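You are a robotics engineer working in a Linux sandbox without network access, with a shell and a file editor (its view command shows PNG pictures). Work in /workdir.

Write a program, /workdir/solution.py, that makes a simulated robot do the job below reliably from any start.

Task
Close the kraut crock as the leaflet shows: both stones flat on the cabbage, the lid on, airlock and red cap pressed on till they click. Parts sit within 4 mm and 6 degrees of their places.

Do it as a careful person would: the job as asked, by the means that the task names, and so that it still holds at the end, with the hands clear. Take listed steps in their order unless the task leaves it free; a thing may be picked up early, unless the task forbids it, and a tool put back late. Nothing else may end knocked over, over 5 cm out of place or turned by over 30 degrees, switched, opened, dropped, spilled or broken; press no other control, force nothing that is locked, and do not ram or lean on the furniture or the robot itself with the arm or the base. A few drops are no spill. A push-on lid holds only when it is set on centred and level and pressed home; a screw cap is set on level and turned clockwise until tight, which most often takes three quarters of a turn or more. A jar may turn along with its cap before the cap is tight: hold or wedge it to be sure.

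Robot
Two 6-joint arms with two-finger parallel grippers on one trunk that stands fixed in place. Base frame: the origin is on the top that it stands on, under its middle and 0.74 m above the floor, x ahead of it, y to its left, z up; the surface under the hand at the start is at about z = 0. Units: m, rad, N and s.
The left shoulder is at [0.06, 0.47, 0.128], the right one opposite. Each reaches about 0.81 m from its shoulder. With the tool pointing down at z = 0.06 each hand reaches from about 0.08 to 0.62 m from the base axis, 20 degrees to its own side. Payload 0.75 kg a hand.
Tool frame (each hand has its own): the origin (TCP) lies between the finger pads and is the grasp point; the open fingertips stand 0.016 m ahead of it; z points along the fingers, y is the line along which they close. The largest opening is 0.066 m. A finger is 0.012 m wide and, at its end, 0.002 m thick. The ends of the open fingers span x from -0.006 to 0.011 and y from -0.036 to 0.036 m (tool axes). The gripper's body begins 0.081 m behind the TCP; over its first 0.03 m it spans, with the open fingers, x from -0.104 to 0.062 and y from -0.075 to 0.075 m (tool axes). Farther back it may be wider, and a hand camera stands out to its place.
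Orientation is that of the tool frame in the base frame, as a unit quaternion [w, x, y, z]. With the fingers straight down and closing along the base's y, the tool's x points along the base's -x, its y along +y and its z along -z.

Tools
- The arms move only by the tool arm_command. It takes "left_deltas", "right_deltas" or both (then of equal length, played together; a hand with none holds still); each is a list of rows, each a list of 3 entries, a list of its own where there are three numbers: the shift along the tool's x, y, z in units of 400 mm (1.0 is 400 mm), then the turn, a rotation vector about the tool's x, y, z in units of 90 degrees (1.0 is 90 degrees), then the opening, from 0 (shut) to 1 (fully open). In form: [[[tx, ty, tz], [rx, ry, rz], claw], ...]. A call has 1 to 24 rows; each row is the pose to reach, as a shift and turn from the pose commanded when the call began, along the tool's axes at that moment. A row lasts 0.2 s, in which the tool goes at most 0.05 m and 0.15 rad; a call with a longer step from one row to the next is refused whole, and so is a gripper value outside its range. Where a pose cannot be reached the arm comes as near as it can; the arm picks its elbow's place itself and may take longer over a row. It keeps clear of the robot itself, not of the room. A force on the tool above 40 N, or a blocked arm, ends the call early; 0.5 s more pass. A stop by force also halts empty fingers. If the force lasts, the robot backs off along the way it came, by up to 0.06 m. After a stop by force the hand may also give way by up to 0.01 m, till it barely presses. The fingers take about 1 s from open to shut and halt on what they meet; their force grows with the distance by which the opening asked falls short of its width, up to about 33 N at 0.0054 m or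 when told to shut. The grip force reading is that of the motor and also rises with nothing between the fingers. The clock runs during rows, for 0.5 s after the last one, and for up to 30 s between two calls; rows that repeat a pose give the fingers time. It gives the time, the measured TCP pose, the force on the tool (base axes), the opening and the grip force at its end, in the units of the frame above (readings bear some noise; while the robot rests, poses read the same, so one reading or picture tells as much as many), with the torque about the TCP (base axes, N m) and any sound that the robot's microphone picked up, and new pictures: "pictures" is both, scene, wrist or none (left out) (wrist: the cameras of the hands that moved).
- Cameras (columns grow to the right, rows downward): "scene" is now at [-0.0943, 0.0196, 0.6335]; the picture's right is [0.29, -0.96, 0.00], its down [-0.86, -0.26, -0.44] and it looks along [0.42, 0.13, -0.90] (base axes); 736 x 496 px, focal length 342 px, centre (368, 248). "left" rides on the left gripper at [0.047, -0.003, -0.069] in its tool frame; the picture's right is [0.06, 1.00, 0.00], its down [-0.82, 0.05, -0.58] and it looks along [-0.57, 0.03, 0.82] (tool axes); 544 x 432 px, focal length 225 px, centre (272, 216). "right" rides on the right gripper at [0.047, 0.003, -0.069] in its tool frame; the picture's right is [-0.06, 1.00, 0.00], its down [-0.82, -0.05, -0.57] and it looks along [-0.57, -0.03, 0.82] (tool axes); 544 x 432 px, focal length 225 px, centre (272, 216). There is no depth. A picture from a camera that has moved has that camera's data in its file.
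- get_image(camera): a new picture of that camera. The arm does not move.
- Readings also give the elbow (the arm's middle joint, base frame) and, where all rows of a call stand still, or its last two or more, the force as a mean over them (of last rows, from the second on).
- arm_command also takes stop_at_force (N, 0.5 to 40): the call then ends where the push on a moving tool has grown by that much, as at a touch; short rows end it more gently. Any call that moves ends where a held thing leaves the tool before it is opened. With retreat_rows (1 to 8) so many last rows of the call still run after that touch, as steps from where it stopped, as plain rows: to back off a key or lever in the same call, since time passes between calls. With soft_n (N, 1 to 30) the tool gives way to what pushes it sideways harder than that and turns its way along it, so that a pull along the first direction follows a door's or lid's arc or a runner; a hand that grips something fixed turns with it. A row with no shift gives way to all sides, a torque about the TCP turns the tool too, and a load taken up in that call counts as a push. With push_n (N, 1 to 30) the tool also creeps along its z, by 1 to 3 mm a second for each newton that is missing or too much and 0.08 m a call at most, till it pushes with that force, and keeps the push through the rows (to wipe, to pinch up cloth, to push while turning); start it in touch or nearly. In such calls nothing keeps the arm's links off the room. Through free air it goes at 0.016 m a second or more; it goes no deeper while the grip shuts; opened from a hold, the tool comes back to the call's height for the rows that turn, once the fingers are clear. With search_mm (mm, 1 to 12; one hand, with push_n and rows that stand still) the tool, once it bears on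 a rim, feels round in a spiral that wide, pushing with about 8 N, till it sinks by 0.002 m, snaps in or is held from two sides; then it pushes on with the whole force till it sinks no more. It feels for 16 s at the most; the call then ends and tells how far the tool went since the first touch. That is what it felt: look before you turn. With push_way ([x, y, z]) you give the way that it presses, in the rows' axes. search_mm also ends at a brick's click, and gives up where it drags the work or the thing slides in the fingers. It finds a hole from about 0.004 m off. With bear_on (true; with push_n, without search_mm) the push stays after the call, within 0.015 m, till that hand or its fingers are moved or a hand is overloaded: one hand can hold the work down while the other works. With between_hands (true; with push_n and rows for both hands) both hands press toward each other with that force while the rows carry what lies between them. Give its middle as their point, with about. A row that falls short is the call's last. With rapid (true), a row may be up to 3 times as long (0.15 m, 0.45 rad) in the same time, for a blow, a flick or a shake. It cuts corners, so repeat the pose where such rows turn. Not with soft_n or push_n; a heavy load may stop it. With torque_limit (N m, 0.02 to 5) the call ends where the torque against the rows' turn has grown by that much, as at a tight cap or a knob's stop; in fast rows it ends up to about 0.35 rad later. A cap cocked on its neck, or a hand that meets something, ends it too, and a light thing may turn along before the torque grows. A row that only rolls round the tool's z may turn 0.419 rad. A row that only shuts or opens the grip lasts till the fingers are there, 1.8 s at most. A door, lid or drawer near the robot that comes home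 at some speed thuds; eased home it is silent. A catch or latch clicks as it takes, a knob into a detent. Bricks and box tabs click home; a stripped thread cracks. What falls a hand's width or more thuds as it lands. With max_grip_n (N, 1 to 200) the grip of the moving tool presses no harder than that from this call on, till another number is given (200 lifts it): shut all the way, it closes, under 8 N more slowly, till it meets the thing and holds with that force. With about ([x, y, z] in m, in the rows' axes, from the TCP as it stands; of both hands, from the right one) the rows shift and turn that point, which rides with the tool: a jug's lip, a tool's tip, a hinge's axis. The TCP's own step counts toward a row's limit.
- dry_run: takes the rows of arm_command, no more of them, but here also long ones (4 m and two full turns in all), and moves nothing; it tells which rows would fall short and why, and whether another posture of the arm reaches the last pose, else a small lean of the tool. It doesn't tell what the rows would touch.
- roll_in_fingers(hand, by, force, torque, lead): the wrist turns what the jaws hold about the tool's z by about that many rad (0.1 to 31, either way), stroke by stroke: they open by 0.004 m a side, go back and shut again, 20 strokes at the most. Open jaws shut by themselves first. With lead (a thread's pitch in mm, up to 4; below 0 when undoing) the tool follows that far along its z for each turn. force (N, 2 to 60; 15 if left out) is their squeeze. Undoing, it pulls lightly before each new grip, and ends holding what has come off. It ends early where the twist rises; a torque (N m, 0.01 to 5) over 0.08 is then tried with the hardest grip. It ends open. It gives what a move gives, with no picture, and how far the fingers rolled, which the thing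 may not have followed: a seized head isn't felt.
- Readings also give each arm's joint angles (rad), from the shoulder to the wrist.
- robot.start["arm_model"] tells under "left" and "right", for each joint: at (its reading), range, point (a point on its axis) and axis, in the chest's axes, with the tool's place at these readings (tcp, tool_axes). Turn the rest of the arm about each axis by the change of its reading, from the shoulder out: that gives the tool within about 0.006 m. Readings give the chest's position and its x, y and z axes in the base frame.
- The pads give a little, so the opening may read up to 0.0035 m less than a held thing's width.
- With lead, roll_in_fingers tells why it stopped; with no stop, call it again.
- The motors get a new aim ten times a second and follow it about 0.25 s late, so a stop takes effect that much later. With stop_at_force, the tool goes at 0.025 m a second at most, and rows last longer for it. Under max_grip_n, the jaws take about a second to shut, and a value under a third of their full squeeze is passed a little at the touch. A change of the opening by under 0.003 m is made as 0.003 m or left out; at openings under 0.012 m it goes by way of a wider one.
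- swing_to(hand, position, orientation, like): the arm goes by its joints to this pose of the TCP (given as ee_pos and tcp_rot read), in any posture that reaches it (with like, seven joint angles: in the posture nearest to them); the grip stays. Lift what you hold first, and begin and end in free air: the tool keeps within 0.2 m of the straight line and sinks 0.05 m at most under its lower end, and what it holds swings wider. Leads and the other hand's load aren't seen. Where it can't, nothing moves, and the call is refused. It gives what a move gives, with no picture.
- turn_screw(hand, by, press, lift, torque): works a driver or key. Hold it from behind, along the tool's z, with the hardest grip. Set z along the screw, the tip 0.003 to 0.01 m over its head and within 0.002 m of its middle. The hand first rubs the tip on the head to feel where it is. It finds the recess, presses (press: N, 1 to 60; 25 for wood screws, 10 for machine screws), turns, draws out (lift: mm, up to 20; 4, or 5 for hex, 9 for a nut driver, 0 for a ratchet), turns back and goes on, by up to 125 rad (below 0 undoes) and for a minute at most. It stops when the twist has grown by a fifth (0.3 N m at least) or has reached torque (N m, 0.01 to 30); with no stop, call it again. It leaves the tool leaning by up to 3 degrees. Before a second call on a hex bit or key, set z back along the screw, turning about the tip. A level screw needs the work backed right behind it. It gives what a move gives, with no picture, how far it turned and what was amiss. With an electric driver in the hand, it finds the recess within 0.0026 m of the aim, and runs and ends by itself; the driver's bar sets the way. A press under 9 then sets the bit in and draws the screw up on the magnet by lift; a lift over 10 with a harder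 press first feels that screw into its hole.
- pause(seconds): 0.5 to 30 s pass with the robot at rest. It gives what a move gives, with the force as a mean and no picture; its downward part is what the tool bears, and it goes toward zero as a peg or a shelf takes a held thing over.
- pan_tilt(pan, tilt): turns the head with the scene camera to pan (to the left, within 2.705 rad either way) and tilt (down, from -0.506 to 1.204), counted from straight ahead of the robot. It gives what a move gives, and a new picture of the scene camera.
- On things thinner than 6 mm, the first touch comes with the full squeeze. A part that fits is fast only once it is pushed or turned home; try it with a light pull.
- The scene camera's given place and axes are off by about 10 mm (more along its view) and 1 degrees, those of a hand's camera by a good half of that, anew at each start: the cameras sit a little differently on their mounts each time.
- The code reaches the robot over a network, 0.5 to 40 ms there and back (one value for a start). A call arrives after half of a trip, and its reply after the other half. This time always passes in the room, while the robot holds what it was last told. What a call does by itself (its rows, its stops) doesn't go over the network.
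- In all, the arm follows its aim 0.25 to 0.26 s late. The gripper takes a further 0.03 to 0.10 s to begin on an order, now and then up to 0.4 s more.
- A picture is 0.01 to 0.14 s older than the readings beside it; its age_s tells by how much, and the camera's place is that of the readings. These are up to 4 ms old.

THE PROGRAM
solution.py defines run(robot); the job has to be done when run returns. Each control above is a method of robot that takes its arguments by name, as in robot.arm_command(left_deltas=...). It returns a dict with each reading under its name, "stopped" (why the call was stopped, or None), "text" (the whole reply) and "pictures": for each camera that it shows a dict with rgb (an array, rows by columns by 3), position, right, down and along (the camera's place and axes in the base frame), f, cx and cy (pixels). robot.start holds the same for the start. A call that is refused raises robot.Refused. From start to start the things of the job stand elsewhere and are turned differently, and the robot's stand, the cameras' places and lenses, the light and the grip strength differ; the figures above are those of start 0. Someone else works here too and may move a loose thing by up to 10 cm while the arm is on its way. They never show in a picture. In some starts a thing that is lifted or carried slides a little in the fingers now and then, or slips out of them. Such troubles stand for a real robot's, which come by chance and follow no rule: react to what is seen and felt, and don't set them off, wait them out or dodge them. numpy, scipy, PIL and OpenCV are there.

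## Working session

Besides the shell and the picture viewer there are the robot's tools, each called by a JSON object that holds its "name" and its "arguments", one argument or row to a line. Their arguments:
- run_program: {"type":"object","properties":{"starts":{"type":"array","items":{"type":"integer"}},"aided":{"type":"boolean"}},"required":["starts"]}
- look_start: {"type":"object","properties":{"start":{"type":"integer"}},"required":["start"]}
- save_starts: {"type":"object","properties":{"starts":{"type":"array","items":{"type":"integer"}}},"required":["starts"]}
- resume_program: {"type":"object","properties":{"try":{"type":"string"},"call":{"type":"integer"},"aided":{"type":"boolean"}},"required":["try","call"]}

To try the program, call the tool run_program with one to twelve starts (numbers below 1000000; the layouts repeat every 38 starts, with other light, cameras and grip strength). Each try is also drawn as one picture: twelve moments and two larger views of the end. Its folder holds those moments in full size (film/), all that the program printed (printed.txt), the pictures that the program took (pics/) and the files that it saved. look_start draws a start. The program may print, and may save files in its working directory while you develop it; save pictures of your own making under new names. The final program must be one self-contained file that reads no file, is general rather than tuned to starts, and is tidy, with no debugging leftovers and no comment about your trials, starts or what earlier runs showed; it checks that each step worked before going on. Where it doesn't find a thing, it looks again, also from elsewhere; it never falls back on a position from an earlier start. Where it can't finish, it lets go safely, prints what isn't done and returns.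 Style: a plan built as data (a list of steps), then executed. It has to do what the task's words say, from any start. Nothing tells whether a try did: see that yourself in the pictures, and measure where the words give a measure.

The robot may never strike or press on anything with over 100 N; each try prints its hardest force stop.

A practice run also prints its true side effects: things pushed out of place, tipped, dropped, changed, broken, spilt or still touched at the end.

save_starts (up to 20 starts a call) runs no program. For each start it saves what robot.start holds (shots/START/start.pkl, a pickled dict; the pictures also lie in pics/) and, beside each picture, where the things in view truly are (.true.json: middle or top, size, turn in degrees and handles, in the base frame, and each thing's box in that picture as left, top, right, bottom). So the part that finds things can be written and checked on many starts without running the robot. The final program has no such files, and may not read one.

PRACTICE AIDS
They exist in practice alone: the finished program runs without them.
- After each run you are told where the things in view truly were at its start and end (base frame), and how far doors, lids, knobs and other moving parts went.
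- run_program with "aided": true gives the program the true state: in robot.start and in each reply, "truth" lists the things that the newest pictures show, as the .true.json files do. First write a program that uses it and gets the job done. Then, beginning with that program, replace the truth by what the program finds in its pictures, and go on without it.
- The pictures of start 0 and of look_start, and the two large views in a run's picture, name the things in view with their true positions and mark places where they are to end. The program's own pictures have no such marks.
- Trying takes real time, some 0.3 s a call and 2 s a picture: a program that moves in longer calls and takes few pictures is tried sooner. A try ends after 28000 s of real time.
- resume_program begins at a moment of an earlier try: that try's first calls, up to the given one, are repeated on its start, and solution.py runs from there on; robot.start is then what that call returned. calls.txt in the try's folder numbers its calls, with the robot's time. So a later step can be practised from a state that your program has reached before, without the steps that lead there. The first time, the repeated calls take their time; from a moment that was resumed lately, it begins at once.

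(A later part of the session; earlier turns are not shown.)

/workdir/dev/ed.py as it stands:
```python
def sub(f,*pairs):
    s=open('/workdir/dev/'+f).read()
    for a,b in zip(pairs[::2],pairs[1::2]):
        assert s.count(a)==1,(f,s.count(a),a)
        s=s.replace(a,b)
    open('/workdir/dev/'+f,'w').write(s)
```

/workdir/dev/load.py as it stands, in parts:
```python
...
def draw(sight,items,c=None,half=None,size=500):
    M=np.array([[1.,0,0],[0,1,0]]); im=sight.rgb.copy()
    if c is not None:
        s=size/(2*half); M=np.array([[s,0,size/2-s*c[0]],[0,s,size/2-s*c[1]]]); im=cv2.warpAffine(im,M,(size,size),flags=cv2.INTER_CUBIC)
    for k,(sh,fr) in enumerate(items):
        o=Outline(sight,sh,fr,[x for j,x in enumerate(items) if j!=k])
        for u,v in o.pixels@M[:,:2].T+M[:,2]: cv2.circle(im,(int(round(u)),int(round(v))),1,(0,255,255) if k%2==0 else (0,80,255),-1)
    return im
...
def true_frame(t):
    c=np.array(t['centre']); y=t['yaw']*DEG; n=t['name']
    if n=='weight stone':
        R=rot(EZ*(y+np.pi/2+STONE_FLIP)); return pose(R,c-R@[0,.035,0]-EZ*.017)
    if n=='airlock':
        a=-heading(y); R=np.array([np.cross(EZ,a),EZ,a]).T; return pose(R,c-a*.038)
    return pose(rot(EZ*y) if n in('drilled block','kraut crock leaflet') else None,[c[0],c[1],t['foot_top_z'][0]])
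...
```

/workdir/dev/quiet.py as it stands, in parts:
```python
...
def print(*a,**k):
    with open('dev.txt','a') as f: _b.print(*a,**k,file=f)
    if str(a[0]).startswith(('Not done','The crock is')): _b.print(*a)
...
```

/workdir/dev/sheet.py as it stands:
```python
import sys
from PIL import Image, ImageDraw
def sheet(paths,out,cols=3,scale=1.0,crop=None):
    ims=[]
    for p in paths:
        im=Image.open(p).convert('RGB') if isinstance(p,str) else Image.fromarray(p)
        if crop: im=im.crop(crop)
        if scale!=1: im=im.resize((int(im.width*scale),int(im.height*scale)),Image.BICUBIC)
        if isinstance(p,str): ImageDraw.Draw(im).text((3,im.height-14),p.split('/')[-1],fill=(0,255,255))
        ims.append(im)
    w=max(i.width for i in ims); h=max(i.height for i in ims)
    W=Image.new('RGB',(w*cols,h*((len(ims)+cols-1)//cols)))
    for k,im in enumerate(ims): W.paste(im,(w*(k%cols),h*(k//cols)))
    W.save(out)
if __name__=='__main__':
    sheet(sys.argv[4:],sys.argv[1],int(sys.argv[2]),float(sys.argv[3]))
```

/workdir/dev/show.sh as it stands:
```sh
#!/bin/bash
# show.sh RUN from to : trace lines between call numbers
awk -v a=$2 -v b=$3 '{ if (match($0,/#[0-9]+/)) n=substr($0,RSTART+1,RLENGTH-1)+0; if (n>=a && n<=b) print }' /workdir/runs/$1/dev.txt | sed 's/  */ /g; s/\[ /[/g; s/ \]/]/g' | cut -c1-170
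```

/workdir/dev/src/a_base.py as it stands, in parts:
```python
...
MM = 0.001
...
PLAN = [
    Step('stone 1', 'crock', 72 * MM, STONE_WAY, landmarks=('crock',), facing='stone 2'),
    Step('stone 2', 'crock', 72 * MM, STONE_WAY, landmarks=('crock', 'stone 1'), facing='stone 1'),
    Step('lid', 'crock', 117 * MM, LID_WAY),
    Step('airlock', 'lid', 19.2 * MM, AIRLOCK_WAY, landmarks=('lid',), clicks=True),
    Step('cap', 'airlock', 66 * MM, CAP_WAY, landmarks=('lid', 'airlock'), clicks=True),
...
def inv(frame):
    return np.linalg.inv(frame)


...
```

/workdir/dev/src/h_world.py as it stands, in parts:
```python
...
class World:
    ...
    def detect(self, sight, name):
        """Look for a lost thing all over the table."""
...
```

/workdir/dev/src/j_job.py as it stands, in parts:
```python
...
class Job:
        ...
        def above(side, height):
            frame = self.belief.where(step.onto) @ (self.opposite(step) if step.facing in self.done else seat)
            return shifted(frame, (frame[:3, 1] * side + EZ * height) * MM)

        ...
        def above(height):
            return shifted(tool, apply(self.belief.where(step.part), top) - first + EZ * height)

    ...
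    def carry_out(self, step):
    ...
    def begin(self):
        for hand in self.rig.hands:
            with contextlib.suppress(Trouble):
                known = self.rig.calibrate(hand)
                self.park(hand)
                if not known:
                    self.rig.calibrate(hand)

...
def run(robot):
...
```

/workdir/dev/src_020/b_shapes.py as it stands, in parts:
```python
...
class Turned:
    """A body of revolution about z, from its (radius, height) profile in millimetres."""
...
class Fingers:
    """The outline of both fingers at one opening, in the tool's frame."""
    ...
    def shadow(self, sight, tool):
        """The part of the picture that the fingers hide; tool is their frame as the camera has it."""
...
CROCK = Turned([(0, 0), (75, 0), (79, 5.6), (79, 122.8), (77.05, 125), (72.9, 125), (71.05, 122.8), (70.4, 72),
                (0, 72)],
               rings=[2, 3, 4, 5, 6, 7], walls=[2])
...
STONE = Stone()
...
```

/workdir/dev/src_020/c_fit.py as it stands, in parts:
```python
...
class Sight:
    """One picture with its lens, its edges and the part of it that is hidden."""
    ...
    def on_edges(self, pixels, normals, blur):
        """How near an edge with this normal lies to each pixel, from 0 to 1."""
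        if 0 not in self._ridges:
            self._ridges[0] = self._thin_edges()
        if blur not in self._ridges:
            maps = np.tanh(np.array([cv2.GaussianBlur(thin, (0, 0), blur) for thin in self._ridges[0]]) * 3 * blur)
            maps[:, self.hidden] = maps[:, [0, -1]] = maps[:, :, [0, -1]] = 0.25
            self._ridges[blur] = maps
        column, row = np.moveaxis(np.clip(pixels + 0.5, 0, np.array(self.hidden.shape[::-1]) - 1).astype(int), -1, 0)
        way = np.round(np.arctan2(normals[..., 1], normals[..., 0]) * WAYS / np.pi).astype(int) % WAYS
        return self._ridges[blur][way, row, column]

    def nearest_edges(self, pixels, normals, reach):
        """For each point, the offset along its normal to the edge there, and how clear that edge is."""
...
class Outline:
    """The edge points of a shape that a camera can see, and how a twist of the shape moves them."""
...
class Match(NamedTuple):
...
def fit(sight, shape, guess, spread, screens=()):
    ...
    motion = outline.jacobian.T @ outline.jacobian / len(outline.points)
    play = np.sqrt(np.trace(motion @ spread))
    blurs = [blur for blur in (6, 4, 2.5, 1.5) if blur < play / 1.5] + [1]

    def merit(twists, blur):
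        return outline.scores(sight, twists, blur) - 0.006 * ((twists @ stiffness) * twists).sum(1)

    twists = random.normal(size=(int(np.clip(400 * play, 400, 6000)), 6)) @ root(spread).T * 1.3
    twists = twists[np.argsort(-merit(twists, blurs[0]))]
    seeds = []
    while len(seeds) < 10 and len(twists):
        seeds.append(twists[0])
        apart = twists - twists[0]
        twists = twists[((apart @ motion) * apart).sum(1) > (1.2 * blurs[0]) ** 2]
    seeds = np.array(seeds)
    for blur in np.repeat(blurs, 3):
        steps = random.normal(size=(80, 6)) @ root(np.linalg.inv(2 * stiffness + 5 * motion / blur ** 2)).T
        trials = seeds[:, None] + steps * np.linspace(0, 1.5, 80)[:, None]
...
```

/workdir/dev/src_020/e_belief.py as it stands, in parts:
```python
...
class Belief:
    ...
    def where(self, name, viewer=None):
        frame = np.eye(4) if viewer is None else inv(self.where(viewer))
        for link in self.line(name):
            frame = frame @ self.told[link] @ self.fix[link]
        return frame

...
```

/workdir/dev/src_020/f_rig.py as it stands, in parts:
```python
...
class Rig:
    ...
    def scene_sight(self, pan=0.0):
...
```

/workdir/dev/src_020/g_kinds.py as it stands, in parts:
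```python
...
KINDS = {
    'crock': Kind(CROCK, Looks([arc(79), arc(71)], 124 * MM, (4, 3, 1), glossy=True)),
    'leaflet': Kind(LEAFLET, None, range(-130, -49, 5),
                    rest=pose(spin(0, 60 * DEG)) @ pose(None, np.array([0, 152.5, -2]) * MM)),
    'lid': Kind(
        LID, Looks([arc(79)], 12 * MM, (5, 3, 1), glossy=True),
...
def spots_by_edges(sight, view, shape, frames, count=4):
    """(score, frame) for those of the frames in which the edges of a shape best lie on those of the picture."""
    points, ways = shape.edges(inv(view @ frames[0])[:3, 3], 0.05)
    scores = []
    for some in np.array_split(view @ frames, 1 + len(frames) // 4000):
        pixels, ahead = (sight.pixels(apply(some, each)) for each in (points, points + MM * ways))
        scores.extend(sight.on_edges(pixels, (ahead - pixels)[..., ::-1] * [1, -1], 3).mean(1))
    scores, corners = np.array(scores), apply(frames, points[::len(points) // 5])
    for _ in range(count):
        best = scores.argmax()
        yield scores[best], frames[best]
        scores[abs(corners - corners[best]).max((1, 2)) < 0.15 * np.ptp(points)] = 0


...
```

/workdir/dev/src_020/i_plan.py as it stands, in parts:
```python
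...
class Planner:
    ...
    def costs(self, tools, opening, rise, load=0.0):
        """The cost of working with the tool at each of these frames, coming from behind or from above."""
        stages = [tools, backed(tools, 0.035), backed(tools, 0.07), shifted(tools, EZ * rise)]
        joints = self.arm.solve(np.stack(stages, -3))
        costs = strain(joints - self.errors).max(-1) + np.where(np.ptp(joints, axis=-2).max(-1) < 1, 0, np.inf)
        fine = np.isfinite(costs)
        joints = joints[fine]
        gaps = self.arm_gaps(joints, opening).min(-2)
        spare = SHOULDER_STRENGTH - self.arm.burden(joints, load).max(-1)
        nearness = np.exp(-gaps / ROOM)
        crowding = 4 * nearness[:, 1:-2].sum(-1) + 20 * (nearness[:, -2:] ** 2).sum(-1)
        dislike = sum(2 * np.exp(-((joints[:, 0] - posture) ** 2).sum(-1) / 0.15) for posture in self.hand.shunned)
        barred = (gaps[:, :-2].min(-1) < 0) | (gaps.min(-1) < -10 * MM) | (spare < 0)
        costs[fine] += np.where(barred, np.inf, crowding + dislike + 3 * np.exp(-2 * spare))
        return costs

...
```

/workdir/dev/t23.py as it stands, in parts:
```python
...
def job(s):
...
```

```bash
cd /workdir/dev; cat t23.py; cat load.py | head -40; free -m; nproc; cat /sys/fs/cgroup/memory.max /sys/fs/cgroup/memory.events 2>/dev/null
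```

```text
from load import *
from multiprocessing import Pool
cv2.setNumThreads(1)
class Fake:
    def __init__(s,r): s.start=r
NAME={'kraut crock':'crock','crock lid':'lid','airlock':'airlock','airlock cap':'cap','drilled block':'block','kraut crock leaflet':'leaflet'}
def setj(h,q): h.joints=q; h.belief.told.update(zip(h.links,h.arm.links(q)))
def park(h): return h.arm.solve(pose(DOWN,h.arm.shoulder*[1,1,0]+[.22,0,.28]))
def world_of(s):
    r,T=shot(s); rig=Rig(Fake(r)); w=World(rig); k=0
    for t in T:
        n=NAME.get(t['name']); F=true_frame(t)
        if not n: k+=1; n=f'stone {k}'
        if n=='leaflet': F=F@pose(None,[0,-.0965,0])@KINDS[n].rest
        w.belief.put(n,None,F); w.lost.discard(n)
    for h in rig.hands: setj(h,park(h))
    return w
def job(s):
    w=world_of(s); b=w.belief; out=f'{s:2d}'; z=lambda n:0
    for n,on,rise in(('stone 1','crock',.08),('stone 2','crock',.08),('lid','crock',.03),('airlock','lid',.04),('cap','airlock',.04)):
        if n not in b.parent: out+=' | none'; continue
        t0=time.time(); seats=b.where(on)@pose(spin(2,np.arange(0,360,15)*DEG),EZ*[p.height for p in PLAN if p.part==n][0]); half=pose(spin(2,np.pi))
        if n=='stone 2': seats=(b.where('stone 1')@half)[None]
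        R=Routes(w,n,seats,rise); c=R.costs+(Routes(w,'stone 2',seats@half,rise).costs if n=='stone 1' else 0); i=c.argmin(); h,G=R.choices[R.first[i]]
        tl=np.degrees(np.arccos(-(seats[i]@G)[2,2])); flag=''
        try:
            h.opening=h.asked=KINDS[n].handling.gape
            Planner(w,h).way_to(h.arm.solve(backed(b.where(n)@G,.07))); setj(h,h.arm.solve(b.where(n)@G)); b.attach(n,h.name); setj(h,h.arm.solve(shifted(h.tool,EZ*.04)))
            way=Planner(w,h,n).way_to(h.arm.solve(shifted((seats[i] if R.stops[i] is None else R.stops[i])@G,EZ*rise)))
        except Exception as e: flag=repr(e)[:20]
        out+=f" | {h.name[0]} {R.costs[i]:4.1f} t{tl:2.0f}{' RELAY' if R.stops[i] is not None else ''} {flag}{time.time()-t0:.0f}s"
        b.put(n,on,inv(b.where(on))@seats[i]); setj(h,park(h))
    return out
if __name__=='__main__': print('\n'.join(Pool(2).map(job,range(38))))
import glob,pickle,time,sys
for _f in sorted(glob.glob('/workdir/dev/src/*.py')): exec(compile(open(_f).read(),_f,'exec'))
from sheet import sheet
np.set_printoptions(linewidth=200,suppress=True,precision=3)
U6=np.array([MM]*3+[DEG]*3)
def qR(q): return Rotation.from_quat([q[1],q[2],q[3],q[0]]).as_matrix()
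def told_tool(r,h): return pose(qR(r[h+'_tcp_rot']),r[h+'_ee_pos'])
def draw(sight,items,c=None,half=None,size=500):
    M=np.array([[1.,0,0],[0,1,0]]); im=sight.rgb.copy()
    if c is not None:
        s=size/(2*half); M=np.array([[s,0,size/2-s*c[0]],[0,s,size/2-s*c[1]]]); im=cv2.warpAffine(im,M,(size,size),flags=cv2.INTER_CUBIC)
    for k,(sh,fr) in enumerate(items):
        o=Outline(sight,sh,fr,[x for j,x in enumerate(items) if j!=k])
        for u,v in o.pixels@M[:,:2].T+M[:,2]: cv2.circle(im,(int(round(u)),int(round(v))),1,(0,255,255) if k%2==0 else (0,80,255),-1)
    return im
def camspread(frame,st,sr):
    G=np.eye(6); p=frame[:3,3]; G[:3,3:]=np.array([[0,p[2],-p[1]],[-p[2],0,p[0]],[p[1],-p[0],0]])
    return G@np.diag([st**2]*3+[sr**2]*3)@G.T
def mount_of(r,h):
    si=Sight(r['pictures'][h],h,True); g=inv(si.told)@told_tool(r,h)
    return fit(si,Fingers(r[h+'_opening']),g,camspread(g,5*MM,.45*DEG)).frame
def hand_sight(r,h,tool):
    si=Sight(r['pictures'][h]); si.hidden=Fingers(r[h+'_opening']).shadow(si,tool); return si
def true_frame(t):
    c=np.array(t['centre']); y=t['yaw']*DEG; n=t['name']
    if n=='weight stone':
        R=rot(EZ*(y+np.pi/2+STONE_FLIP)); return pose(R,c-R@[0,.035,0]-EZ*.017)
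    if n=='airlock':
        a=-heading(y); R=np.array([np.cross(EZ,a),EZ,a]).T; return pose(R,c-a*.038)
    return pose(rot(EZ*y) if n in('drilled block','kraut crock leaflet') else None,[c[0],c[1],t['foot_top_z'][0]])
STONE_FLIP=-np.pi/2
def shape_bundle(obs,make,par,sched=(2.5,2,1.5,1.5,1.5),fixed=()):
    """obs: list of [sight,frame]"""
    free=[k for k in par if k not in fixed]; nf=len(free); par=dict(par)
    for reach in sched:
        sh=make(par); sh2=[make({**par,k:par[k]+.002}) for k in free]; H=np.eye(nf)/1.5**2; g=np.zeros(nf); keep=[]; Q=[]
        for ob in obs:
            si,fr=ob; o=Outline(si,sh,fr,[]); eye=inv(fr)[:3,3]; sp=5*max(fr[2,3],.07)/si.focal
            A=apply(fr,sh.edges(eye,sp)[0]); idx=[int(np.argmin(np.abs(A-p).sum(1))) for p in o.points]
            Js=np.zeros((len(idx),nf))
               total        used        free      shared  buff/cache   available
Mem:            3984         353        3521          13         334        3630
Swap:              0           0           0
2
```

View /workdir/runs/021_start1010/pics/131_right.png

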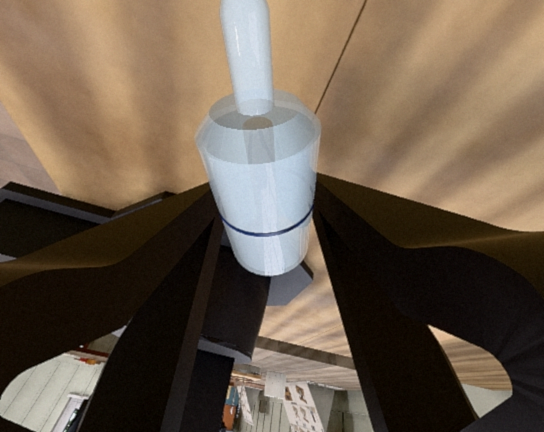

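```bash
cd /workdir/dev; cat > t40.py <<'E'
from t23 import *
import resource
print('base MB',resource.getrusage(0).ru_maxrss//1024)
for s in map(int,sys.argv[1:]):
    print(job(s)); print('peak MB',resource.getrusage(0).ru_maxrss//1024)
E
python t40.py 0 22 24; dmesg 2>/dev/null | tail -5
```

```text
base MB 117
 0 | l  2.4 t10 1s | l  4.7 t10 1s | r  2.5 t30 1s | r  2.7 t65 1s | r  5.1 t40 1s
peak MB 178
22 | l  3.3 t20 1s | l  5.2 t20 1s | r  2.2 t30 1s | r  6.7 t105 RELAY 6s | r  3.8 t30 1s
peak MB 942
24 | l  3.0 t10 1s | l  4.1 t10 1s | r  1.5 t20 1s | r 11.0 t105 RELAY 5s | r  3.5 t20 1s
peak MB 942
```

```bash
cd /workdir/dev; cat > /tmp/e.py <<'E'
from ed import sub
sub('src/i_plan.py', '''        """The cost of working with the tool at each of these frames, coming from behind or from above."""
        stages =''', '''        """The cost of working with the tool at each of these frames, coming from behind or from above."""
        frames = tools.reshape(-1, 4, 4)
        batches = np.array_split(frames, 1 + len(frames) // 400)
        return np.hstack([self._costs(batch, opening, rise, load) for batch in batches]).reshape(tools.shape[:-2])

    def _costs(self, tools, opening, rise, load):
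        stages =''')
E
PYTHONPATH=. python /tmp/e.py; python t40.py 0 22 24; grep -n "def readlog" -A12 load.py
cat > replay.py <<'E'
from load import *
import resource
class Replay:
    class Refused(Exception): pass
    def __init__(s,run):
        s.it=s.gen(run); s.start=next(s.it)[2]; s.n=0
    def gen(s,run):
        for f in sorted(glob.glob(f'/workdir/runs/{run}/log*.pkl')):
            f=open(f,'rb')
            while True:
                try: n,k,r=pickle.load(f)
                except EOFError: break
                r['pictures']={c:{**p,'rgb':cv2.imdecode(p['rgb'],1)} for c,p in r['pictures'].items()}
                yield n,k,r
    def __getattr__(s,name):
        def f(**k):
            n,k0,r=next(s.it); s.n+=1
            assert n==name,(s.n,n,name)
            t=time.process_time()
            if t-T[0]>2.5: print('  #%d'%s.n,name,'cpu %.1f'%(t-T[0]),'MB',resource.getrusage(0).ru_maxrss//1024)
            T[0]=t
            return r
        return f
T=[time.process_time()]
if __name__=='__main__':
    run(Replay(sys.argv[1])); print('peak MB',resource.getrusage(0).ru_maxrss//1024,'cpu',time.process_time())
E
python replay.py 020_start22
```

```text
base MB 117
 0 | l  2.4 t10 1s | l  4.7 t10 1s | r  2.5 t30 1s | r  2.7 t65 1s | r  5.1 t40 1s
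peak MB 128
22 | l  3.3 t20 1s | l  5.2 t20 1s | r  2.2 t30 1s | r  6.7 t105 RELAY 5s | r  3.8 t30 1s
peak MB 163
24 | l  3.0 t10 1s | l  4.1 t10 1s | r  1.5 t20 1s | r 11.0 t105 RELAY 4s | r  3.5 t20 1s
peak MB 167
54:def readlog(run):
55-    L=[]
56-    for f in sorted(glob.glob(f'/workdir/runs/{run}/log[0-9]*.pkl')):
57-        f=open(f,'rb')
58-        while True:
59-            try: L.append(pickle.load(f))
60-            except EOFError: break
61-    for n,k,r in L:
62-        for p in r['pictures'].values(): p['rgb']=cv2.imdecode(p['rgb'],1)
63-    return L
64-import json
65-def shot(s):
66-    T=json.load(open(f'/workdir/shots/{s}/pics/000_scene.true.json')); T=T if isinstance(T,list) else T.get('things',T)
  #6 arm_command cpu 7.0 MB 298
  #93 arm_command cpu 2.6 MB 299
  #112 arm_command cpu 4.8 MB 299
  #115 arm_command cpu 4.6 MB 299
  #124 arm_command cpu 6.0 MB 299
airlock: the right hand was stopped: stopped in row 8 (right hand): the held thing left the tool; the commanded pose is now the measured one
  #141 arm_command cpu 2.9 MB 299
The crock is closed.
peak MB 304 cpu 121.025385429
```

```bash
cd /workdir/dev; cat > /tmp/e.py <<'E'
from ed import sub
sub('src/c_fit.py', '''            maps = np.tanh(np.array([cv2.GaussianBlur(thin, (0, 0), blur) for thin in self._ridges[0]]) * 3 * blur)
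''', '''            maps = np.tanh([cv2.GaussianBlur(thin, (0, 0), blur) * np.float32(3 * blur) for thin in self._ridges[0]])
''')
E
PYTHONPATH=. python /tmp/e.py; python replay.py 020_start22 2>&1 | tail -8; python -c "
import json;d=json.load(open('/workdir/shots/0/pics/000_scene.true.json'));print(json.dumps(d)[:2500])"
```

```text
  #93 arm_command cpu 2.7 MB 290
  #112 arm_command cpu 4.7 MB 290
  #115 arm_command cpu 4.2 MB 290
  #124 arm_command cpu 6.3 MB 290
airlock: the right hand was stopped: stopped in row 8 (right hand): the held thing left the tool; the commanded pose is now the measured one
  #141 arm_command cpu 2.8 MB 290
The crock is closed.
peak MB 290 cpu 119.244629774
{"time_s": 0.0, "things": [{"name": "kraut crock", "centre": [0.352, 0.06, 0.063], "size": [0.158, 0.158, 0.125], "yaw": 107.0, "tilt": 0, "foot_top_z": [0.0, 0.125], "box": [367, 128, 449, 224]}, {"name": "weight stone", "centre": [0.283, 0.25, 0.017], "size": [0.136, 0.066, 0.034], "yaw": -168.0, "tilt": 0, "foot_top_z": [0.0, 0.034], "box": [293, 169, 328, 223]}, {"name": "weight stone", "centre": [0.26, 0.419, 0.017], "size": [0.136, 0.066, 0.034], "yaw": -109.0, "tilt": 0, "foot_top_z": [0.0, 0.034], "box": [206, 170, 259, 212]}, {"name": "crock lid", "centre": [0.272, -0.157, 0.02], "size": [0.158, 0.158, 0.039], "yaw": -69.0, "tilt": 0, "foot_top_z": [0.0, 0.039], "box": [456, 214, 533, 284]}, {"name": "airlock", "centre": [0.107, -0.252, 0.016], "size": [0.032, 0.032, 0.076], "yaw": -172.0, "tilt": 90, "foot_top_z": [0.0, 0.032], "box": [525, 314, 546, 359]}, {"name": "airlock cap", "centre": [0.026, -0.097, 0.007], "size": [0.039, 0.039, 0.014], "yaw": 143.0, "tilt": 0, "foot_top_z": [0.0, 0.014], "box": [431, 345, 454, 368]}, {"name": "kraut crock leaflet", "centre": [0.58, 0.198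, 0.133], "size": [0.42, 0.193, 0.265], "yaw": -84.0, "tilt": 0, "foot_top_z": [0.0, 0.265], "box": [281, 0, 486, 152]}, {"name": "drilled block", "centre": [0.255, -0.31, 0.014], "size": [0.07, 0.06, 0.028], "yaw": -85.0, "tilt": 0, "foot_top_z": [0.0, 0.028], "box": [549, 255, 594, 293]}]}
```

View /workdir/start0/pics/000_scene.png

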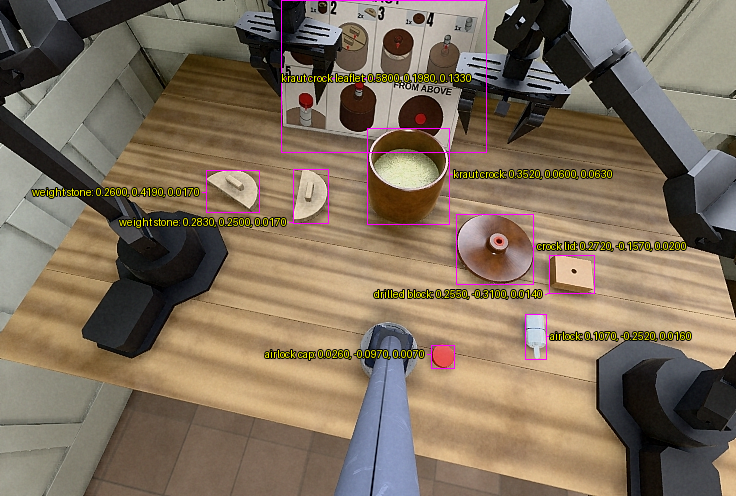

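```bash
cd /workdir/dev; cat > /tmp/e.py <<'E'
from ed import sub
sub('src/c_fit.py', '''    twists = twists[np.argsort(-merit(twists, blurs[0]))]
''', '''    twists = twists[np.argsort(-np.hstack([merit(batch, blurs[0]) for batch in np.array_split(twists, 8)]))]
''')
sub('src/g_kinds.py','len(frames) // 4000','len(frames) // 2000')
E
PYTHONPATH=. python /tmp/e.py; python replay.py 020_start22 2>&1 | tail -9
cat > stones.py <<'E'
# true end placement from aided logs
import glob,pickle,sys,numpy as np
np.set_printoptions(precision=1,suppress=True)
def last(d):
    T={}
    for f in sorted(glob.glob(d+'/log*.pkl')):
        f=open(f,'rb')
        while True:
            try: n,k,r=pickle.load(f)
            except EOFError: break
            t=r.get('truth') or []
            S=[x for x in t if x['name']=='weight stone']; C=[x for x in t if x['name']=='kraut crock']; L=[x for x in t if x['name']=='crock lid']
            if len(S)==2 and C: T['s']=S,C[0]
            if L and C: T['l']=L[0],C[0]
    return T
for d in sorted(glob.glob(f'/workdir/runs/{sys.argv[1]}_*')):
    T=last(d); S,C=T['s']; o=d.split('/')[-1]
    for s in S:
        y=np.radians(s['yaw']); R=np.array([[np.cos(y),-np.sin(y)],[np.sin(y),np.cos(y)]])
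        e=R.T@(np.array(s['centre'][:2])-C['centre'][:2])*1e3-[0,35]
        o+=' | %s z%d t%d'%(e,s['centre'][2]*1e3,s['tilt'])
    L,C=T['l']
    print(o,'dyaw %d'%((S[0]['yaw']-S[1]['yaw'])%360-180),'| lid',(np.array(L['centre'])-C['centre'])*1e3,L['tilt'])
E
python stones.py 020; python stones.py 019
```

```text
  #6 arm_command cpu 6.3 MB 289
  #93 arm_command cpu 2.6 MB 289
  #112 arm_command cpu 4.6 MB 289
  #115 arm_command cpu 4.3 MB 289
  #124 arm_command cpu 6.3 MB 289
airlock: the right hand was stopped: stopped in row 8 (right hand): the held thing left the tool; the commanded pose is now the measured one
  #141 arm_command cpu 2.6 MB 289
The crock is closed.
peak MB 289 cpu 114.072672441
020_start17 | [-1.3 -2.3] z89 t0 | [0.8 0.3] z89 t0 dyaw -1 | lid [-2.  1. 74.] 0
020_start18 | [-1.3  0.9] z89 t0 | [0.6 1.4] z89 t0 dyaw 0 | lid [ 0. -2. 74.] 0
020_start22 | [-0.9 -0.3] z89 t0 | [-0.7 -0.4] z89 t0 dyaw 2 | lid [-1. -1. 74.] 0
020_start23 | [0.4 1.1] z89 t0 | [-0.2 -0.8] z89 t0 dyaw 0 | lid [ 1. -2. 74.] 0
020_start24 | [-0.6 -0. ] z89 t0 | [ 1.6 -0.2] z89 t0 dyaw 0 | lid [-1. -1. 74.] 0
020_start26 | [0.4 0.4] z89 t0 | [-0.5 -0.5] z89 t0 dyaw 1 | lid [ 0. -2. 74.] 0
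020_start27 | [-1.8  1.8] z89 t0 | [ 0.9 -0.5] z89 t0 dyaw -1 | lid [-1. -1. 74.] 0
020_start29 | [ 2.7 -0.4] z89 t0 | [-2.8  0.4] z89 t0 dyaw 1 | lid [ 1. -1. 74.] 0
020_start30 | [-0.8  0.4] z89 t0 | [ 0.6 -1.1] z89 t0 dyaw 0 | lid [-2. -1. 74.] 0
020_start32 | [-0.1  0.8] z89 t0 | [1.8 2.1] z89 t0 dyaw 0 | lid [ 0. -1. 74.] 0
020_start33 | [0.7 1.1] z89 t0 | [-0.8  0.4] z89 t0 dyaw -1 | lid [ 0. -2. 74.] 0
020_start35 | [-0.3 -0.5] z89 t0 | [0.8 0.3] z89 t0 dyaw -1 | lid [-1. -1. 74.] 0
019_start11 | [ 0.1 -0.3] z89 t0 | [-0.6  0.3] z89 t0 dyaw 0 | lid [ 0. -1. 74.] 0
019_start12 | [-0.7 -1.8] z89 t0 | [0.  0.4] z89 t0 dyaw 0 | lid [-1.  0. 74.] 0
019_start15 | [2. 1.] z89 t0 | [-3. -0.] z89 t0 dyaw 0 | lid [ 1. -1. 74.] 0
019_start16 | [-1.5 -0.3] z89 t0 | [-0.7  1.1] z89 t0 dyaw 1 | lid [ 0. -1. 74.] 0
019_start19 | [ 1.1 -1. ] z89 t0 | [ 0.3 -0.5] z89 t0 dyaw 0 | lid [ 0. -2. 74.] 0
019_start21 | [ 2.4 -1. ] z89 t0 | [2. 1.] z89 t0 dyaw -1 | lid [ 0.  0. 74.] 0
019_start24 | [ 0.8 -1.1] z89 t0 | [0.1 0.2] z89 t0 dyaw 0 | lid [ 0.  1. 74.] 0
019_start28 | [ 2.8 -1.1] z89 t0 | [-2.9  1.1] z89 t0 dyaw -1 | lid [ 0. -2. 74.] 0
019_start30 | [-1.7  1. ] z89 t0 | [ 1.1 -1. ] z89 t0 dyaw 1 | lid [-1. -1. 74.] 0
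019_start34 | [-0. -0.] z89 t0 | [ 1.6 -0. ] z89 t0 dyaw -1 | lid [-1.  0. 74.] 0
019_start36 | [1.4 0.3] z89 t0 | [-0.5 -0.9] z89 t0 dyaw 0 | lid [ 1.  0. 74.] 0
019_start5 | [ 0.2 -0.8] z89 t0 | [0.6 1.4] z89 t0 dyaw 0 | lid [-1. -2. 74.] 0
```

```bash
cd /workdir/dev; cat > /tmp/m.py <<'E'
from replay import *
import tracemalloc
r=Replay('020_start22'); job=Job(r); job.begin()
mb=lambda:resource.getrusage(0).ru_maxrss//1024
print(mb()); s=job.rig.scene_sight(); print(mb())
tracemalloc.start()
for n in KINDS:
    tracemalloc.reset_peak(); job.world.detect(s,n); print(n,mb(),np.array(tracemalloc.get_traced_memory())//2**20,list(s._ridges))
E
PYTHONPATH=. python /tmp/m.py; ./show.sh 020_start29 28 52 | cut -c1-150
```

```text
 travel #28 l [200.5 4.5 192.] [1.3, 0.34, 1.24, -0.03, 1.42, 0.5] miss [1. -5. 15. 1. -6. 1.]
 see #29 l stone 1 True q0.37 sh0.56 sur [0 0] [5.4 0.1 -2. -5.4 -0.9 -8.] true [194 -1 177] t1 err [2.2 2.6 -1.5]
 see #29 l crock True q0.84 sh0.42 sur [1 1] [0.8 -0.2 2.3 -0.3 0.1 0.1] true [214 20 63] t0 err [1.9 2.8 -0.5]
 move #30 l [199.8 5.1 165.5] miss [-0.2 1.4 1.2 -0. -0.1 -0.1] F [0.1 -1.2 -1.2] o13.6
 see #31 l stone 1 True q0.40 sh0.51 sur [0 0] [2.5 -1.9 -0.9 -5.1 -1.4 0.4] true [193 1 150] t1 err [2.3 2.7 0.3]
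 see #31 l crock True q0.86 sh0.47 sur [1 1] [0.8 -0.1 0.7 -0.1 0.2 0.2] true [214 20 63] t0 err [2. 2.8 -0.5]
 move #32 l [196.2 1.5 126.4] miss [-0.9 -0.9 -0.4 -0.2 0.2 -0.5] F [-0.3 -1.3 -0.7] o13.6
 see #33 l stone 1 True q0.46 sh0.49 sur [3 3] [-0. 0.8 -2.1 -4.3 0.2 0.2] true [189 -5 110] t1 err [1.8 3.1 -0.6]
 see #33 l crock True q0.89 sh0.30 sur [0 0] [0.1 -0.5 0.2 -0. 0. 0.] true [214 20 63] t0 err [2.1 3. -0.5]
 move #34 l [196.5 1.3 126.7] miss [0.9 0.9 -1. 0.1 -0.2 0.1] F [-1.3 4.1 -3.8] o13.6
 see #35 l stone 1 True q0.41 sh0.47 sur [0 0] [-3.6 3.5 -2.3 -9. 0.9 -6.1] true [191 -3 109] t1 err [2. 2.8 -0.1]
 see #35 l crock True q0.88 sh0.33 sur [0 0] [-0. 0.1 0.2 0. 0.1 0.1] true [214 20 63] t0 err [2. 2.9 -0.5]
 move #36 l [196.4 1.3 126.8] miss [-0.1 0.6 -0.5 0.1 -0. 0.] F [-0.6 2.3 -4.3] o13.6
 see #37 l stone 1 True q0.46 sh0.44 sur [1 1] [-4.2 3.3 0.7 -12.3 -0.5 -7.6] true [190 -4 109] t1 err [1.9 3.5 0.5]
 see #37 l crock True q0.87 sh0.33 sur [0 0] [0. 0.1 -0. 0. 0.1 0.1] true [214 20 63] t0 err [2. 2.8 -0.5]
 move #38 l [195.6 0.4 110.9] miss [-1.7 -1.5 1.4 -0.1 0.1 -0.2] F [0.2 -0.2 -0.2] o13.6
 see #39 l stone 1 True q0.50 sh0.43 sur [0 0] [2.1 -3. 4.8 -8.7 1.4 0.4] true [188 -7 95] t1 err [1.4 3.5 0.2]
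 see #39 l crock True q0.87 sh0.25 sur [0 0] [0.2 -0.3 -0.1 0. -0. -0.] true [214 20 63] t0 err [2. 2.9 -0.5]
 move #40 l [195.8 0.6 111.] miss [-1.7 -1.8 0.2 0. -0.1 -0.2] F [1.1 -4.7 -2.9] o13.6
 see #41 l stone 1 True q0.47 sh0.43 sur [0 0] [2. -3.3 2. -7.6 -2.1 -1.8] true [188 -7 94] t1 err [1.6 3.4 0.1]
 see #41 l crock True q0.88 sh0.24 sur [0 0] [0. 0. 0.1 -0.1 0. 0.] true [214 20 63] t0 err [2. 2.9 -0.5]
 move #42 l [195.8 0.7 111.1] miss [-0.4 -0.5 1.3 -0.2 -0. 0.1] F [-0.3 -4.9 -2.8] o13.6
 see #43 l stone 1 True q0.52 sh0.34 sur [86 2] [-0.8 -0.7 -1. -7.4 0.9 1.7] true [189 -6 90] t0 err [1.8 3.4 -0.6]
 see #43 l crock True q0.85 sh0.26 sur [0 0] [0.2 0.1 0.2 -0.1 0. 0.] true [214 20 63] t0 err [2.1 2.9 -0.5]
 move #44 l [196.5 1.1 116.8] miss [0.2 1.4 -0.8 0.3 -0.2 -0.2] F [-0.5 -0.1 -4.4] o13.6
 see #45 l stone 1 True q0.42 sh0.55 sur [7 7] [6.3 -1. 3.3 -6.3 3.4 1.4] true [190 -3 93] t1 err [1.8 3. 0.4]
 see #45 l crock True q0.84 sh0.28 sur [0 0] [0. 0.1 0.3 -0. -0. -0.] true [214 20 63] t0 err [2. 2.9 -0.5]
 move #46 l [196. 0.4 111.8] miss [-0.4 1.4 1.2 -0.3 0.2 -0.1] F [-0.4 5.2 -2.9] o13.6
 press #47 1 miss [-0.6 1. 0.9 -0.1 -0.1 0.2] F [-0.6 -1. 1.6] o13.6
 press #48 3 miss [-0.6 0.9 0.2 -0.1 -0.1 0.2] F [-0.7 0.4 4.1] o13.6
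 press #49 0 miss [-0.1 -0.1 0. -0. -0. 0.] F [1.5 -2.1 2.8] o13.6
 grip #50 22.0 -> 21.6 0.2
 move #51 l [188. 8.5 175.9] miss [-0.1 1.5 -1.5 -0. -0.1 0.3] F [0.3 1.5 -1.2] o21.6
 see #52 l stone 1 True q0.71 sh0.80 sur [0 0] [0.3 -0.3 0.3 -1.1 0.3 -0.2] true [189 -4 89] t0 err [1.8 3.2 -0.3]
 see #52 l crock True q0.85 sh0.65 sur [0 0] [0.4 -0.1 0.1 -0.1 0.2 0.2] true [214 20 63] t0 err [2.1 3. -0.5]
CHECK stone 1 [-0.6 0.8 -0.1] tilt 1.2
ATTEMPT stone 2 #52 t 86.4 cpu 23Traceback (most recent call last):
  File "/tmp/m.py", line 1, in <module>
    from replay import *
  File "/workdir/dev/replay.py", line 1, in <module>
    from load import *
  File "/workdir/dev/load.py", line 2, in <module>
    for _f in sorted(glob.glob('/workdir/dev/src/*.py')): exec(compile(open(_f).read(),_f,'exec'))
                                                          ~~~~^^^^^^^^^^^^^^^^^^^^^^^^^^^^^^^^^^^^
  File "/workdir/dev/src/a_base.py", line 5, in <module>
    import cv2
ModuleNotFoundError: No module named 'cv2'
```

```bash
cd /workdir/dev; cp /tmp/m.py t41.py; python t41.py; cat > t42.py <<'E'
import glob,pickle,sys,numpy as np
prev=None;i=-1
for f in sorted(glob.glob(f'/workdir/runs/{sys.argv[1]}/log*.pkl')):
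    f=open(f,'rb')
    while True:
        try: n,k,r=pickle.load(f); i+=1
        except EOFError: break
        t=r.get('truth') or []
        S=[(x['centre'],x['yaw']) for x in t if x['name'] in('weight stone','kraut crock') and x['centre'][2]>.05 and x['centre'][2]<.0905]
        if len(S)==3 and S!=prev: print(i,S); prev=S
E
python t42.py 020_start29; python t42.py 019_start15; python t42.py 019_start28
```

```text
193
193
crock 207 [44 68] [0, 1.5, np.float64(1.0), 2.5]
leaflet 289 [ 66 119] [0, 1.5, np.float64(1.0), 2.5, 3, 4]
lid 289 [67 83] [0, 1.5, np.float64(1.0), 2.5, 3, 4]
stone 1 289 [ 67 146] [0, 1.5, np.float64(1.0), 2.5, 3, 4]
stone 2 289 [ 67 146] [0, 1.5, np.float64(1.0), 2.5, 3, 4]
cap 289 [67 84] [0, 1.5, np.float64(1.0), 2.5, 3, 4]
airlock 289 [ 67 124] [0, 1.5, np.float64(1.0), 2.5, 3, 4]
block 289 [ 67 113] [0, 1.5, np.float64(1.0), 2.5, 3, 4]
65 [([0.214, 0.02, 0.063], -23.0), ([0.189, -0.004, 0.089], 135.0), ([0.201, 0.279, 0.054], -92.0)]
79 [([0.214, 0.02, 0.063], -23.0), ([0.189, -0.004, 0.089], 135.0), ([0.24, 0.045, 0.09], -45.0)]
80 [([0.214, 0.02, 0.063], -23.0), ([0.189, -0.004, 0.089], 135.0), ([0.24, 0.045, 0.089], -45.0)]
117 [([0.215, 0.019, 0.063], -23.0), ([0.189, -0.004, 0.089], 136.0), ([0.238, 0.046, 0.089], -45.0)]
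55 [([0.25, -0.065, 0.063], -136.0), ([0.194, 0.158, 0.055], 108.0), ([0.285, -0.062, 0.089], -90.0)]
72 [([0.25, -0.065, 0.063], -136.0), ([0.193, 0.155, 0.056], 108.0), ([0.285, -0.062, 0.089], -90.0)]
84 [([0.25, -0.065, 0.063], -136.0), ([0.216, -0.062, 0.09], 90.0), ([0.285, -0.062, 0.089], -90.0)]
85 [([0.25, -0.065, 0.063], -136.0), ([0.215, -0.063, 0.089], 90.0), ([0.285, -0.062, 0.089], -90.0)]
88 [([0.25, -0.065, 0.063], -136.0), ([0.214, -0.063, 0.089], 90.0), ([0.285, -0.062, 0.089], -90.0)]
67 [([0.304, -0.093, 0.063], -97.0), ([0.184, 0.106, 0.056], -150.0), ([0.327, -0.065, 0.089], -44.0)]
83 [([0.304, -0.093, 0.063], -97.0), ([0.278, -0.114, 0.09], 135.0), ([0.327, -0.065, 0.089], -44.0)]
85 [([0.304, -0.093, 0.063], -97.0), ([0.278, -0.115, 0.09], 135.0), ([0.327, -0.065, 0.089], -44.0)]
86 [([0.304, -0.093, 0.063], -97.0), ([0.278, -0.115, 0.089], 135.0), ([0.327, -0.065, 0.089], -44.0)]
```

```bash
cd /workdir/dev; for r in 019_start15 019_start28 019_start21 020_start17 020_start27 020_start32; do echo $r; grep -B3 "^CHECK stone" ../runs/$r/dev.txt | grep "see\|CHECK" | sed 's/  */ /g; s/\[ /[/g; s/ \]/]/g; s/sur.*true/true/' | cut -c1-150; done
```

```text
019_start15
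 see #42 l stone 1 True q0.85 sh0.56 true [285 -62 89] t0 err [-5.5 -1.7 -0.]
 see #42 l crock True q0.84 sh0.66 true [250 -65 63] t0 err [-5.7 -0.7 -0.5]
CHECK stone 1 [-0.1 1.4 0.4] tilt 1.0
 see #90 l stone 2 True q0.86 sh0.53 true [214 -63 89] t0 err [-3.7 -1.7 0.1]
 see #90 l crock True q0.80 sh0.61 true [250 -65 63] t0 err [-4.9 -0.1 -0.5]
 see #90 l stone 1 True q0.80 sh0.69 true [285 -62 89] t0 err [-4.6 -1.6 0.]
CHECK stone 2 [-0. 0.1 -0.6] tilt 0.6
019_start28
 see #53 l stone 1 True q0.80 sh0.55 true [327 -65 89] t0 err [2.2 0.7 -0.1]
 see #53 l crock True q0.76 sh0.67 true [304 -93 63] t0 err [-0.2 2.4 -0.5]
CHECK stone 1 [0.1 1.2 0.1] tilt 0.7
 see #88 r stone 2 True q0.86 sh0.60 true [278 -115 89] t0 err [4.1 0.6 -0.1]
 see #88 r crock True q0.80 sh0.47 true [304 -93 63] t0 err [2.7 1.5 -0.5]
 see #88 r stone 1 True q0.84 sh0.68 true [327 -65 89] t0 err [3.8 0.7 0.]
CHECK stone 2 [-0.5 2.6 -0.] tilt 0.2
019_start21
 see #34 l stone 1 True q0.75 sh0.58 true [253 -94 89] t0 err [-0.5 -7.7 0.2]
 see #34 l crock True q0.81 sh0.71 true [289 -96 63] t0 err [-0.9 -4.6 -0.5]
CHECK stone 1 [-0.8 -1.2 0.1] tilt 0.4
 see #67 r stone 2 True q0.86 sh0.58 true [323 -99 89] t0 err [-4.3 -4.1 -0.4]
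 see #67 r crock True q0.84 sh0.56 true [289 -96 63] t0 err [-3.6 -5.6 -0.5]
 see #67 r stone 1 True q0.78 sh0.71 true [253 -94 89] t0 err [-3.5 -5.7 0.8]
CHECK stone 2 [-2.3 -1. -0.] tilt 1.1
020_start17
 see #33 l stone 1 True q0.78 sh0.67 true [357 -8 89] t0 err [-1.4 -5.3 0.3]
 see #33 l crock True q0.76 sh0.60 true [388 9 63] t0 err [-3.4 -4. -0.5]
CHECK stone 1 [0.9 -1.1 0.] tilt 0.6
 see #70 l stone 2 True q0.84 sh0.65 true [416 26 89] t0 err [-1.4 -3.9 0.1]
 see #70 l crock True q0.73 sh0.56 true [388 9 63] t0 err [-3.1 -2.7 -0.5]
 see #70 l stone 1 True q0.82 sh0.78 true [357 -8 89] t0 err [-1.7 -5.1 -0.4]
CHECK stone 2 [-1.5 -1.5 0.6] tilt 1.2
020_start27
 see #39 l stone 1 True q0.81 sh0.63 true [391 -34 89] t0 err [-5.1 -3.4 -0.3]
 see #39 l crock True q0.83 sh0.58 true [360 -54 63] t0 err [-6.6 -2. -0.5]
CHECK stone 1 [2.2 0.8 0.2] tilt 0.7
 see #73 l stone 2 True q0.85 sh0.62 true [330 -71 89] t0 err [-6. -4.3 -0.2]
 see #73 l crock True q0.85 sh0.56 true [360 -54 63] t0 err [-7. -3.3 -0.5]
 see #73 l stone 1 True q0.87 sh0.74 true [391 -34 89] t0 err [-5.2 -4.3 0.]
CHECK stone 2 [1.7 0.1 0.1] tilt 0.8
020_start32
 see #37 l stone 1 True q0.83 sh0.59 true [366 -16 89] t0 err [-0. -3. -0.2]
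 see #37 l crock True q0.76 sh0.65 true [399 1 63] t0 err [-1.3 -1.4 -0.5]
CHECK stone 1 [-1.6 -1. -0.6] tilt 0.5
 see #70 l stone 2 True q0.87 sh0.69 true [430 19 89] t0 err [0.1 -1.2 0.4]
 see #70 l crock True q0.80 sh0.49 true [399 1 63] t0 err [0. -0.4 -0.5]
 see #70 l stone 1 True q0.86 sh0.80 true [366 -16 89] t0 err [0.5 -2.3 0.7]
CHECK stone 2 [0.5 -0.9 1.3] tilt 1.1
```

```bash
cd /workdir/dev; cat > t43.py <<'E'
# collect the look after each stone
from replay import *
from multiprocessing import Pool
cv2.setNumThreads(1)
class Stop(Exception): pass
def one(d):
    out=[]; r=Replay(d); job=Job(r); S=[None]
    hs=job.rig.hand_sight; pic=job.rig.picture
    def p(c):
        rep=r.get_image(camera=c); S[0]=rep; return rep['pictures'][c]
    job.rig.picture=p
    se=job.seated
    def seated(h,st):
        x=se(h,st); b=job.belief
        out.append((d,st.part,h.name,S[0],b.where(h.name,h.camera),h.opening,{n:b.where(n,h.camera) for n in('crock',st.part,*job.done)}))
        return x
    job.seated=seated
    try:
        job.begin()
        for st in PLAN[:2]: job.carry_out(st)
    except Exception as e: print(d,repr(e))
    return out
if __name__=='__main__':
    R=sum(Pool(2).map(one,[d.split('/')[-1] for d in sorted(glob.glob('/workdir/runs/020_*'))]),[])
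    pickle.dump(R,open('/tmp/looks.pkl','wb')); print(len(R))
E
time python t43.py | grep -v "not seen"
```

```text
  #6 arm_command cpu 5.9 MB 260
  #69 arm_command cpu 2.5 MB 260
  #6 arm_command cpu 6.5 MB 272
  #6 arm_command cpu 5.4 MB 272
  #6 arm_command cpu 6.4 MB 282
  #6 arm_command cpu 6.3 MB 297
  #60 arm_command cpu 2.5 MB 297
  #6 arm_command cpu 6.1 MB 297
  #6 arm_command cpu 5.8 MB 261
  #6 arm_command cpu 6.1 MB 270
  #79 arm_command cpu 2.6 MB 270
020_start18 AssertionError((84, 'get_image', 'arm_command'))
  #6 arm_command cpu 5.7 MB 270
  #57 arm_command cpu 2.5 MB 270
  #65 arm_command cpu 2.5 MB 270
  #6 arm_command cpu 5.7 MB 281
  #6 arm_command cpu 6.6 MB 286
  #29 arm_command cpu 2.9 MB 286
  #65 arm_command cpu 2.5 MB 286
  #67 arm_command cpu 2.6 MB 286
  #6 arm_command cpu 5.6 MB 290
23
real	4m50.812s
user	9m27.886s
sys	0m4.063s
```

```bash
cd /workdir/dev; sed -i "s/if t-T\[0\]>2.5/if t-T[0]>8/" replay.py; cat > t44.py <<'E'
from load import *
R=pickle.load(open('/tmp/looks.pkl','rb')); ims=[]
for d,part,h,rep,tool,op,F in R[:12:2]:
    si=Sight(rep['pictures'][h],h); si.hidden=Fingers(op).shadow(si,tool)
    ims.append(draw(si,[(KINDS[n].shape,f) for n,f in F.items()]))
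cv2.imwrite('/tmp/s.png',np.vstack([np.hstack(ims[:3]),np.hstack(ims[3:])])[...,::-1])
# residuals of the crock's rings with the camera fixed by the true stones alone
for d,part,h,rep,tool,op,F in R:
    if part!='stone 2': continue
    si=Sight(rep['pictures'][h],h); si.hidden=Fingers(op).shadow(si,tool)
    T=rep['truth']; C=true_frame([t for t in T if t['name']=='kraut crock'][0]); SS=[true_frame(t) for t in T if t['name']=='weight stone']
    o=d[4:]+' '+h[0]+' eye in crock %s '%(inv(F['crock'])[:3,3]*1e3).round()
    for ring in (3,4,5,6,7):
        sh=Turned(CROCK.profile/MM,rings=[ring]); ol=Outline(si,sh,F['crock'],[(STONE,F['stone 1']),(STONE,F['stone 2'])])
        if len(ol.points)<5: o+=' | -'; continue
        off,cl=si.nearest_edges(ol.pixels,ol.normals,2.5); o+=' | %d n%d %.2f±%.2f c%.1f'%(ring,len(off),np.average(off,weights=cl+1e-6),off[cl>.3].std(),cl.mean())
    print(o)
E
python t44.py
```

```text
start17 l eye in crock [-18.  93. 210.]  | 3 n39 0.89±1.28 c0.8 | 4 n67 0.52±0.92 c0.9 | 5 n70 0.61±0.78 c0.9 | 6 n76 0.79±0.83 c0.9 | 7 n15 0.64±0.88 c1.0
start22 l eye in crock [-84.  34. 219.]  | 3 n38 0.76±0.43 c1.0 | 4 n65 0.24±0.82 c0.9 | 5 n67 0.60±0.33 c0.9 | 6 n67 0.54±0.32 c1.0 | 7 n16 -0.03±1.07 c1.0
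start23 l eye in crock [  3.  64. 228.]  | 3 n27 0.49±0.44 c1.0 | 4 n47 0.27±0.45 c1.0 | 5 n47 0.22±0.27 c1.0 | 6 n47 0.43±0.38 c0.9 | 7 n17 -0.11±0.53 c1.0
start24 l eye in crock [-51.  38. 224.]  | 3 n26 -0.63±0.95 c0.5 | 4 n46 0.14±1.50 c1.0 | 5 n47 -0.49±1.27 c0.7 | 6 n48 -0.75±1.50 c0.8 | 7 n15 1.39±1.91 c0.9
start26 l eye in crock [-31. -42. 232.]  | 3 n31 0.52±0.56 c1.0 | 4 n49 -0.25±0.87 c1.0 | 5 n50 0.11±0.43 c0.9 | 6 n49 0.38±0.32 c0.9 | 7 n20 0.14±0.68 c1.0
start27 l eye in crock [-79.  58. 227.]  | 3 n41 0.71±0.42 c1.0 | 4 n62 0.43±0.78 c1.0 | 5 n70 0.38±0.27 c1.0 | 6 n67 0.66±0.36 c1.0 | 7 n11 0.29±0.86 c1.0
start29 l eye in crock [-16.  56. 260.]  | 3 n49 -0.09±0.65 c1.0 | 4 n49 -0.10±0.64 c1.0 | 5 n51 -0.41±0.62 c0.9 | 6 n51 -0.14±0.63 c1.0 | 7 n25 0.00±0.51 c1.0
start30 r eye in crock [-31. -69. 232.]  | 3 n33 -0.04±0.70 c1.0 | 4 n52 0.23±0.46 c0.9 | 5 n52 -0.16±0.56 c1.0 | 6 n53 0.08±0.43 c0.9 | 7 n23 -0.45±0.65 c1.0
start32 l eye in crock [-21.  87. 208.]  | 3 n36 0.32±0.84 c0.9 | 4 n65 0.28±0.54 c1.0 | 5 n68 0.09±0.74 c1.0 | 6 n69 0.36±0.60 c0.9 | 7 n6 0.34±0.47 c1.0
start33 l eye in crock [ 88.  47. 211.]  | 3 n43 0.71±0.98 c0.9 | 4 n69 0.32±0.94 c0.8 | 5 n75 0.10±1.19 c0.8 | 6 n73 0.58±1.06 c1.0 | 7 n9 0.99±0.99 c1.0
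start35 l eye in crock [-64.  36. 228.]  | 3 n28 0.69±0.47 c1.0 | 4 n49 0.39±0.83 c0.9 | 5 n50 0.60±0.50 c0.9 | 6 n50 0.63±0.30 c1.0 | 7 n19 -0.07±0.90 c1.0
```

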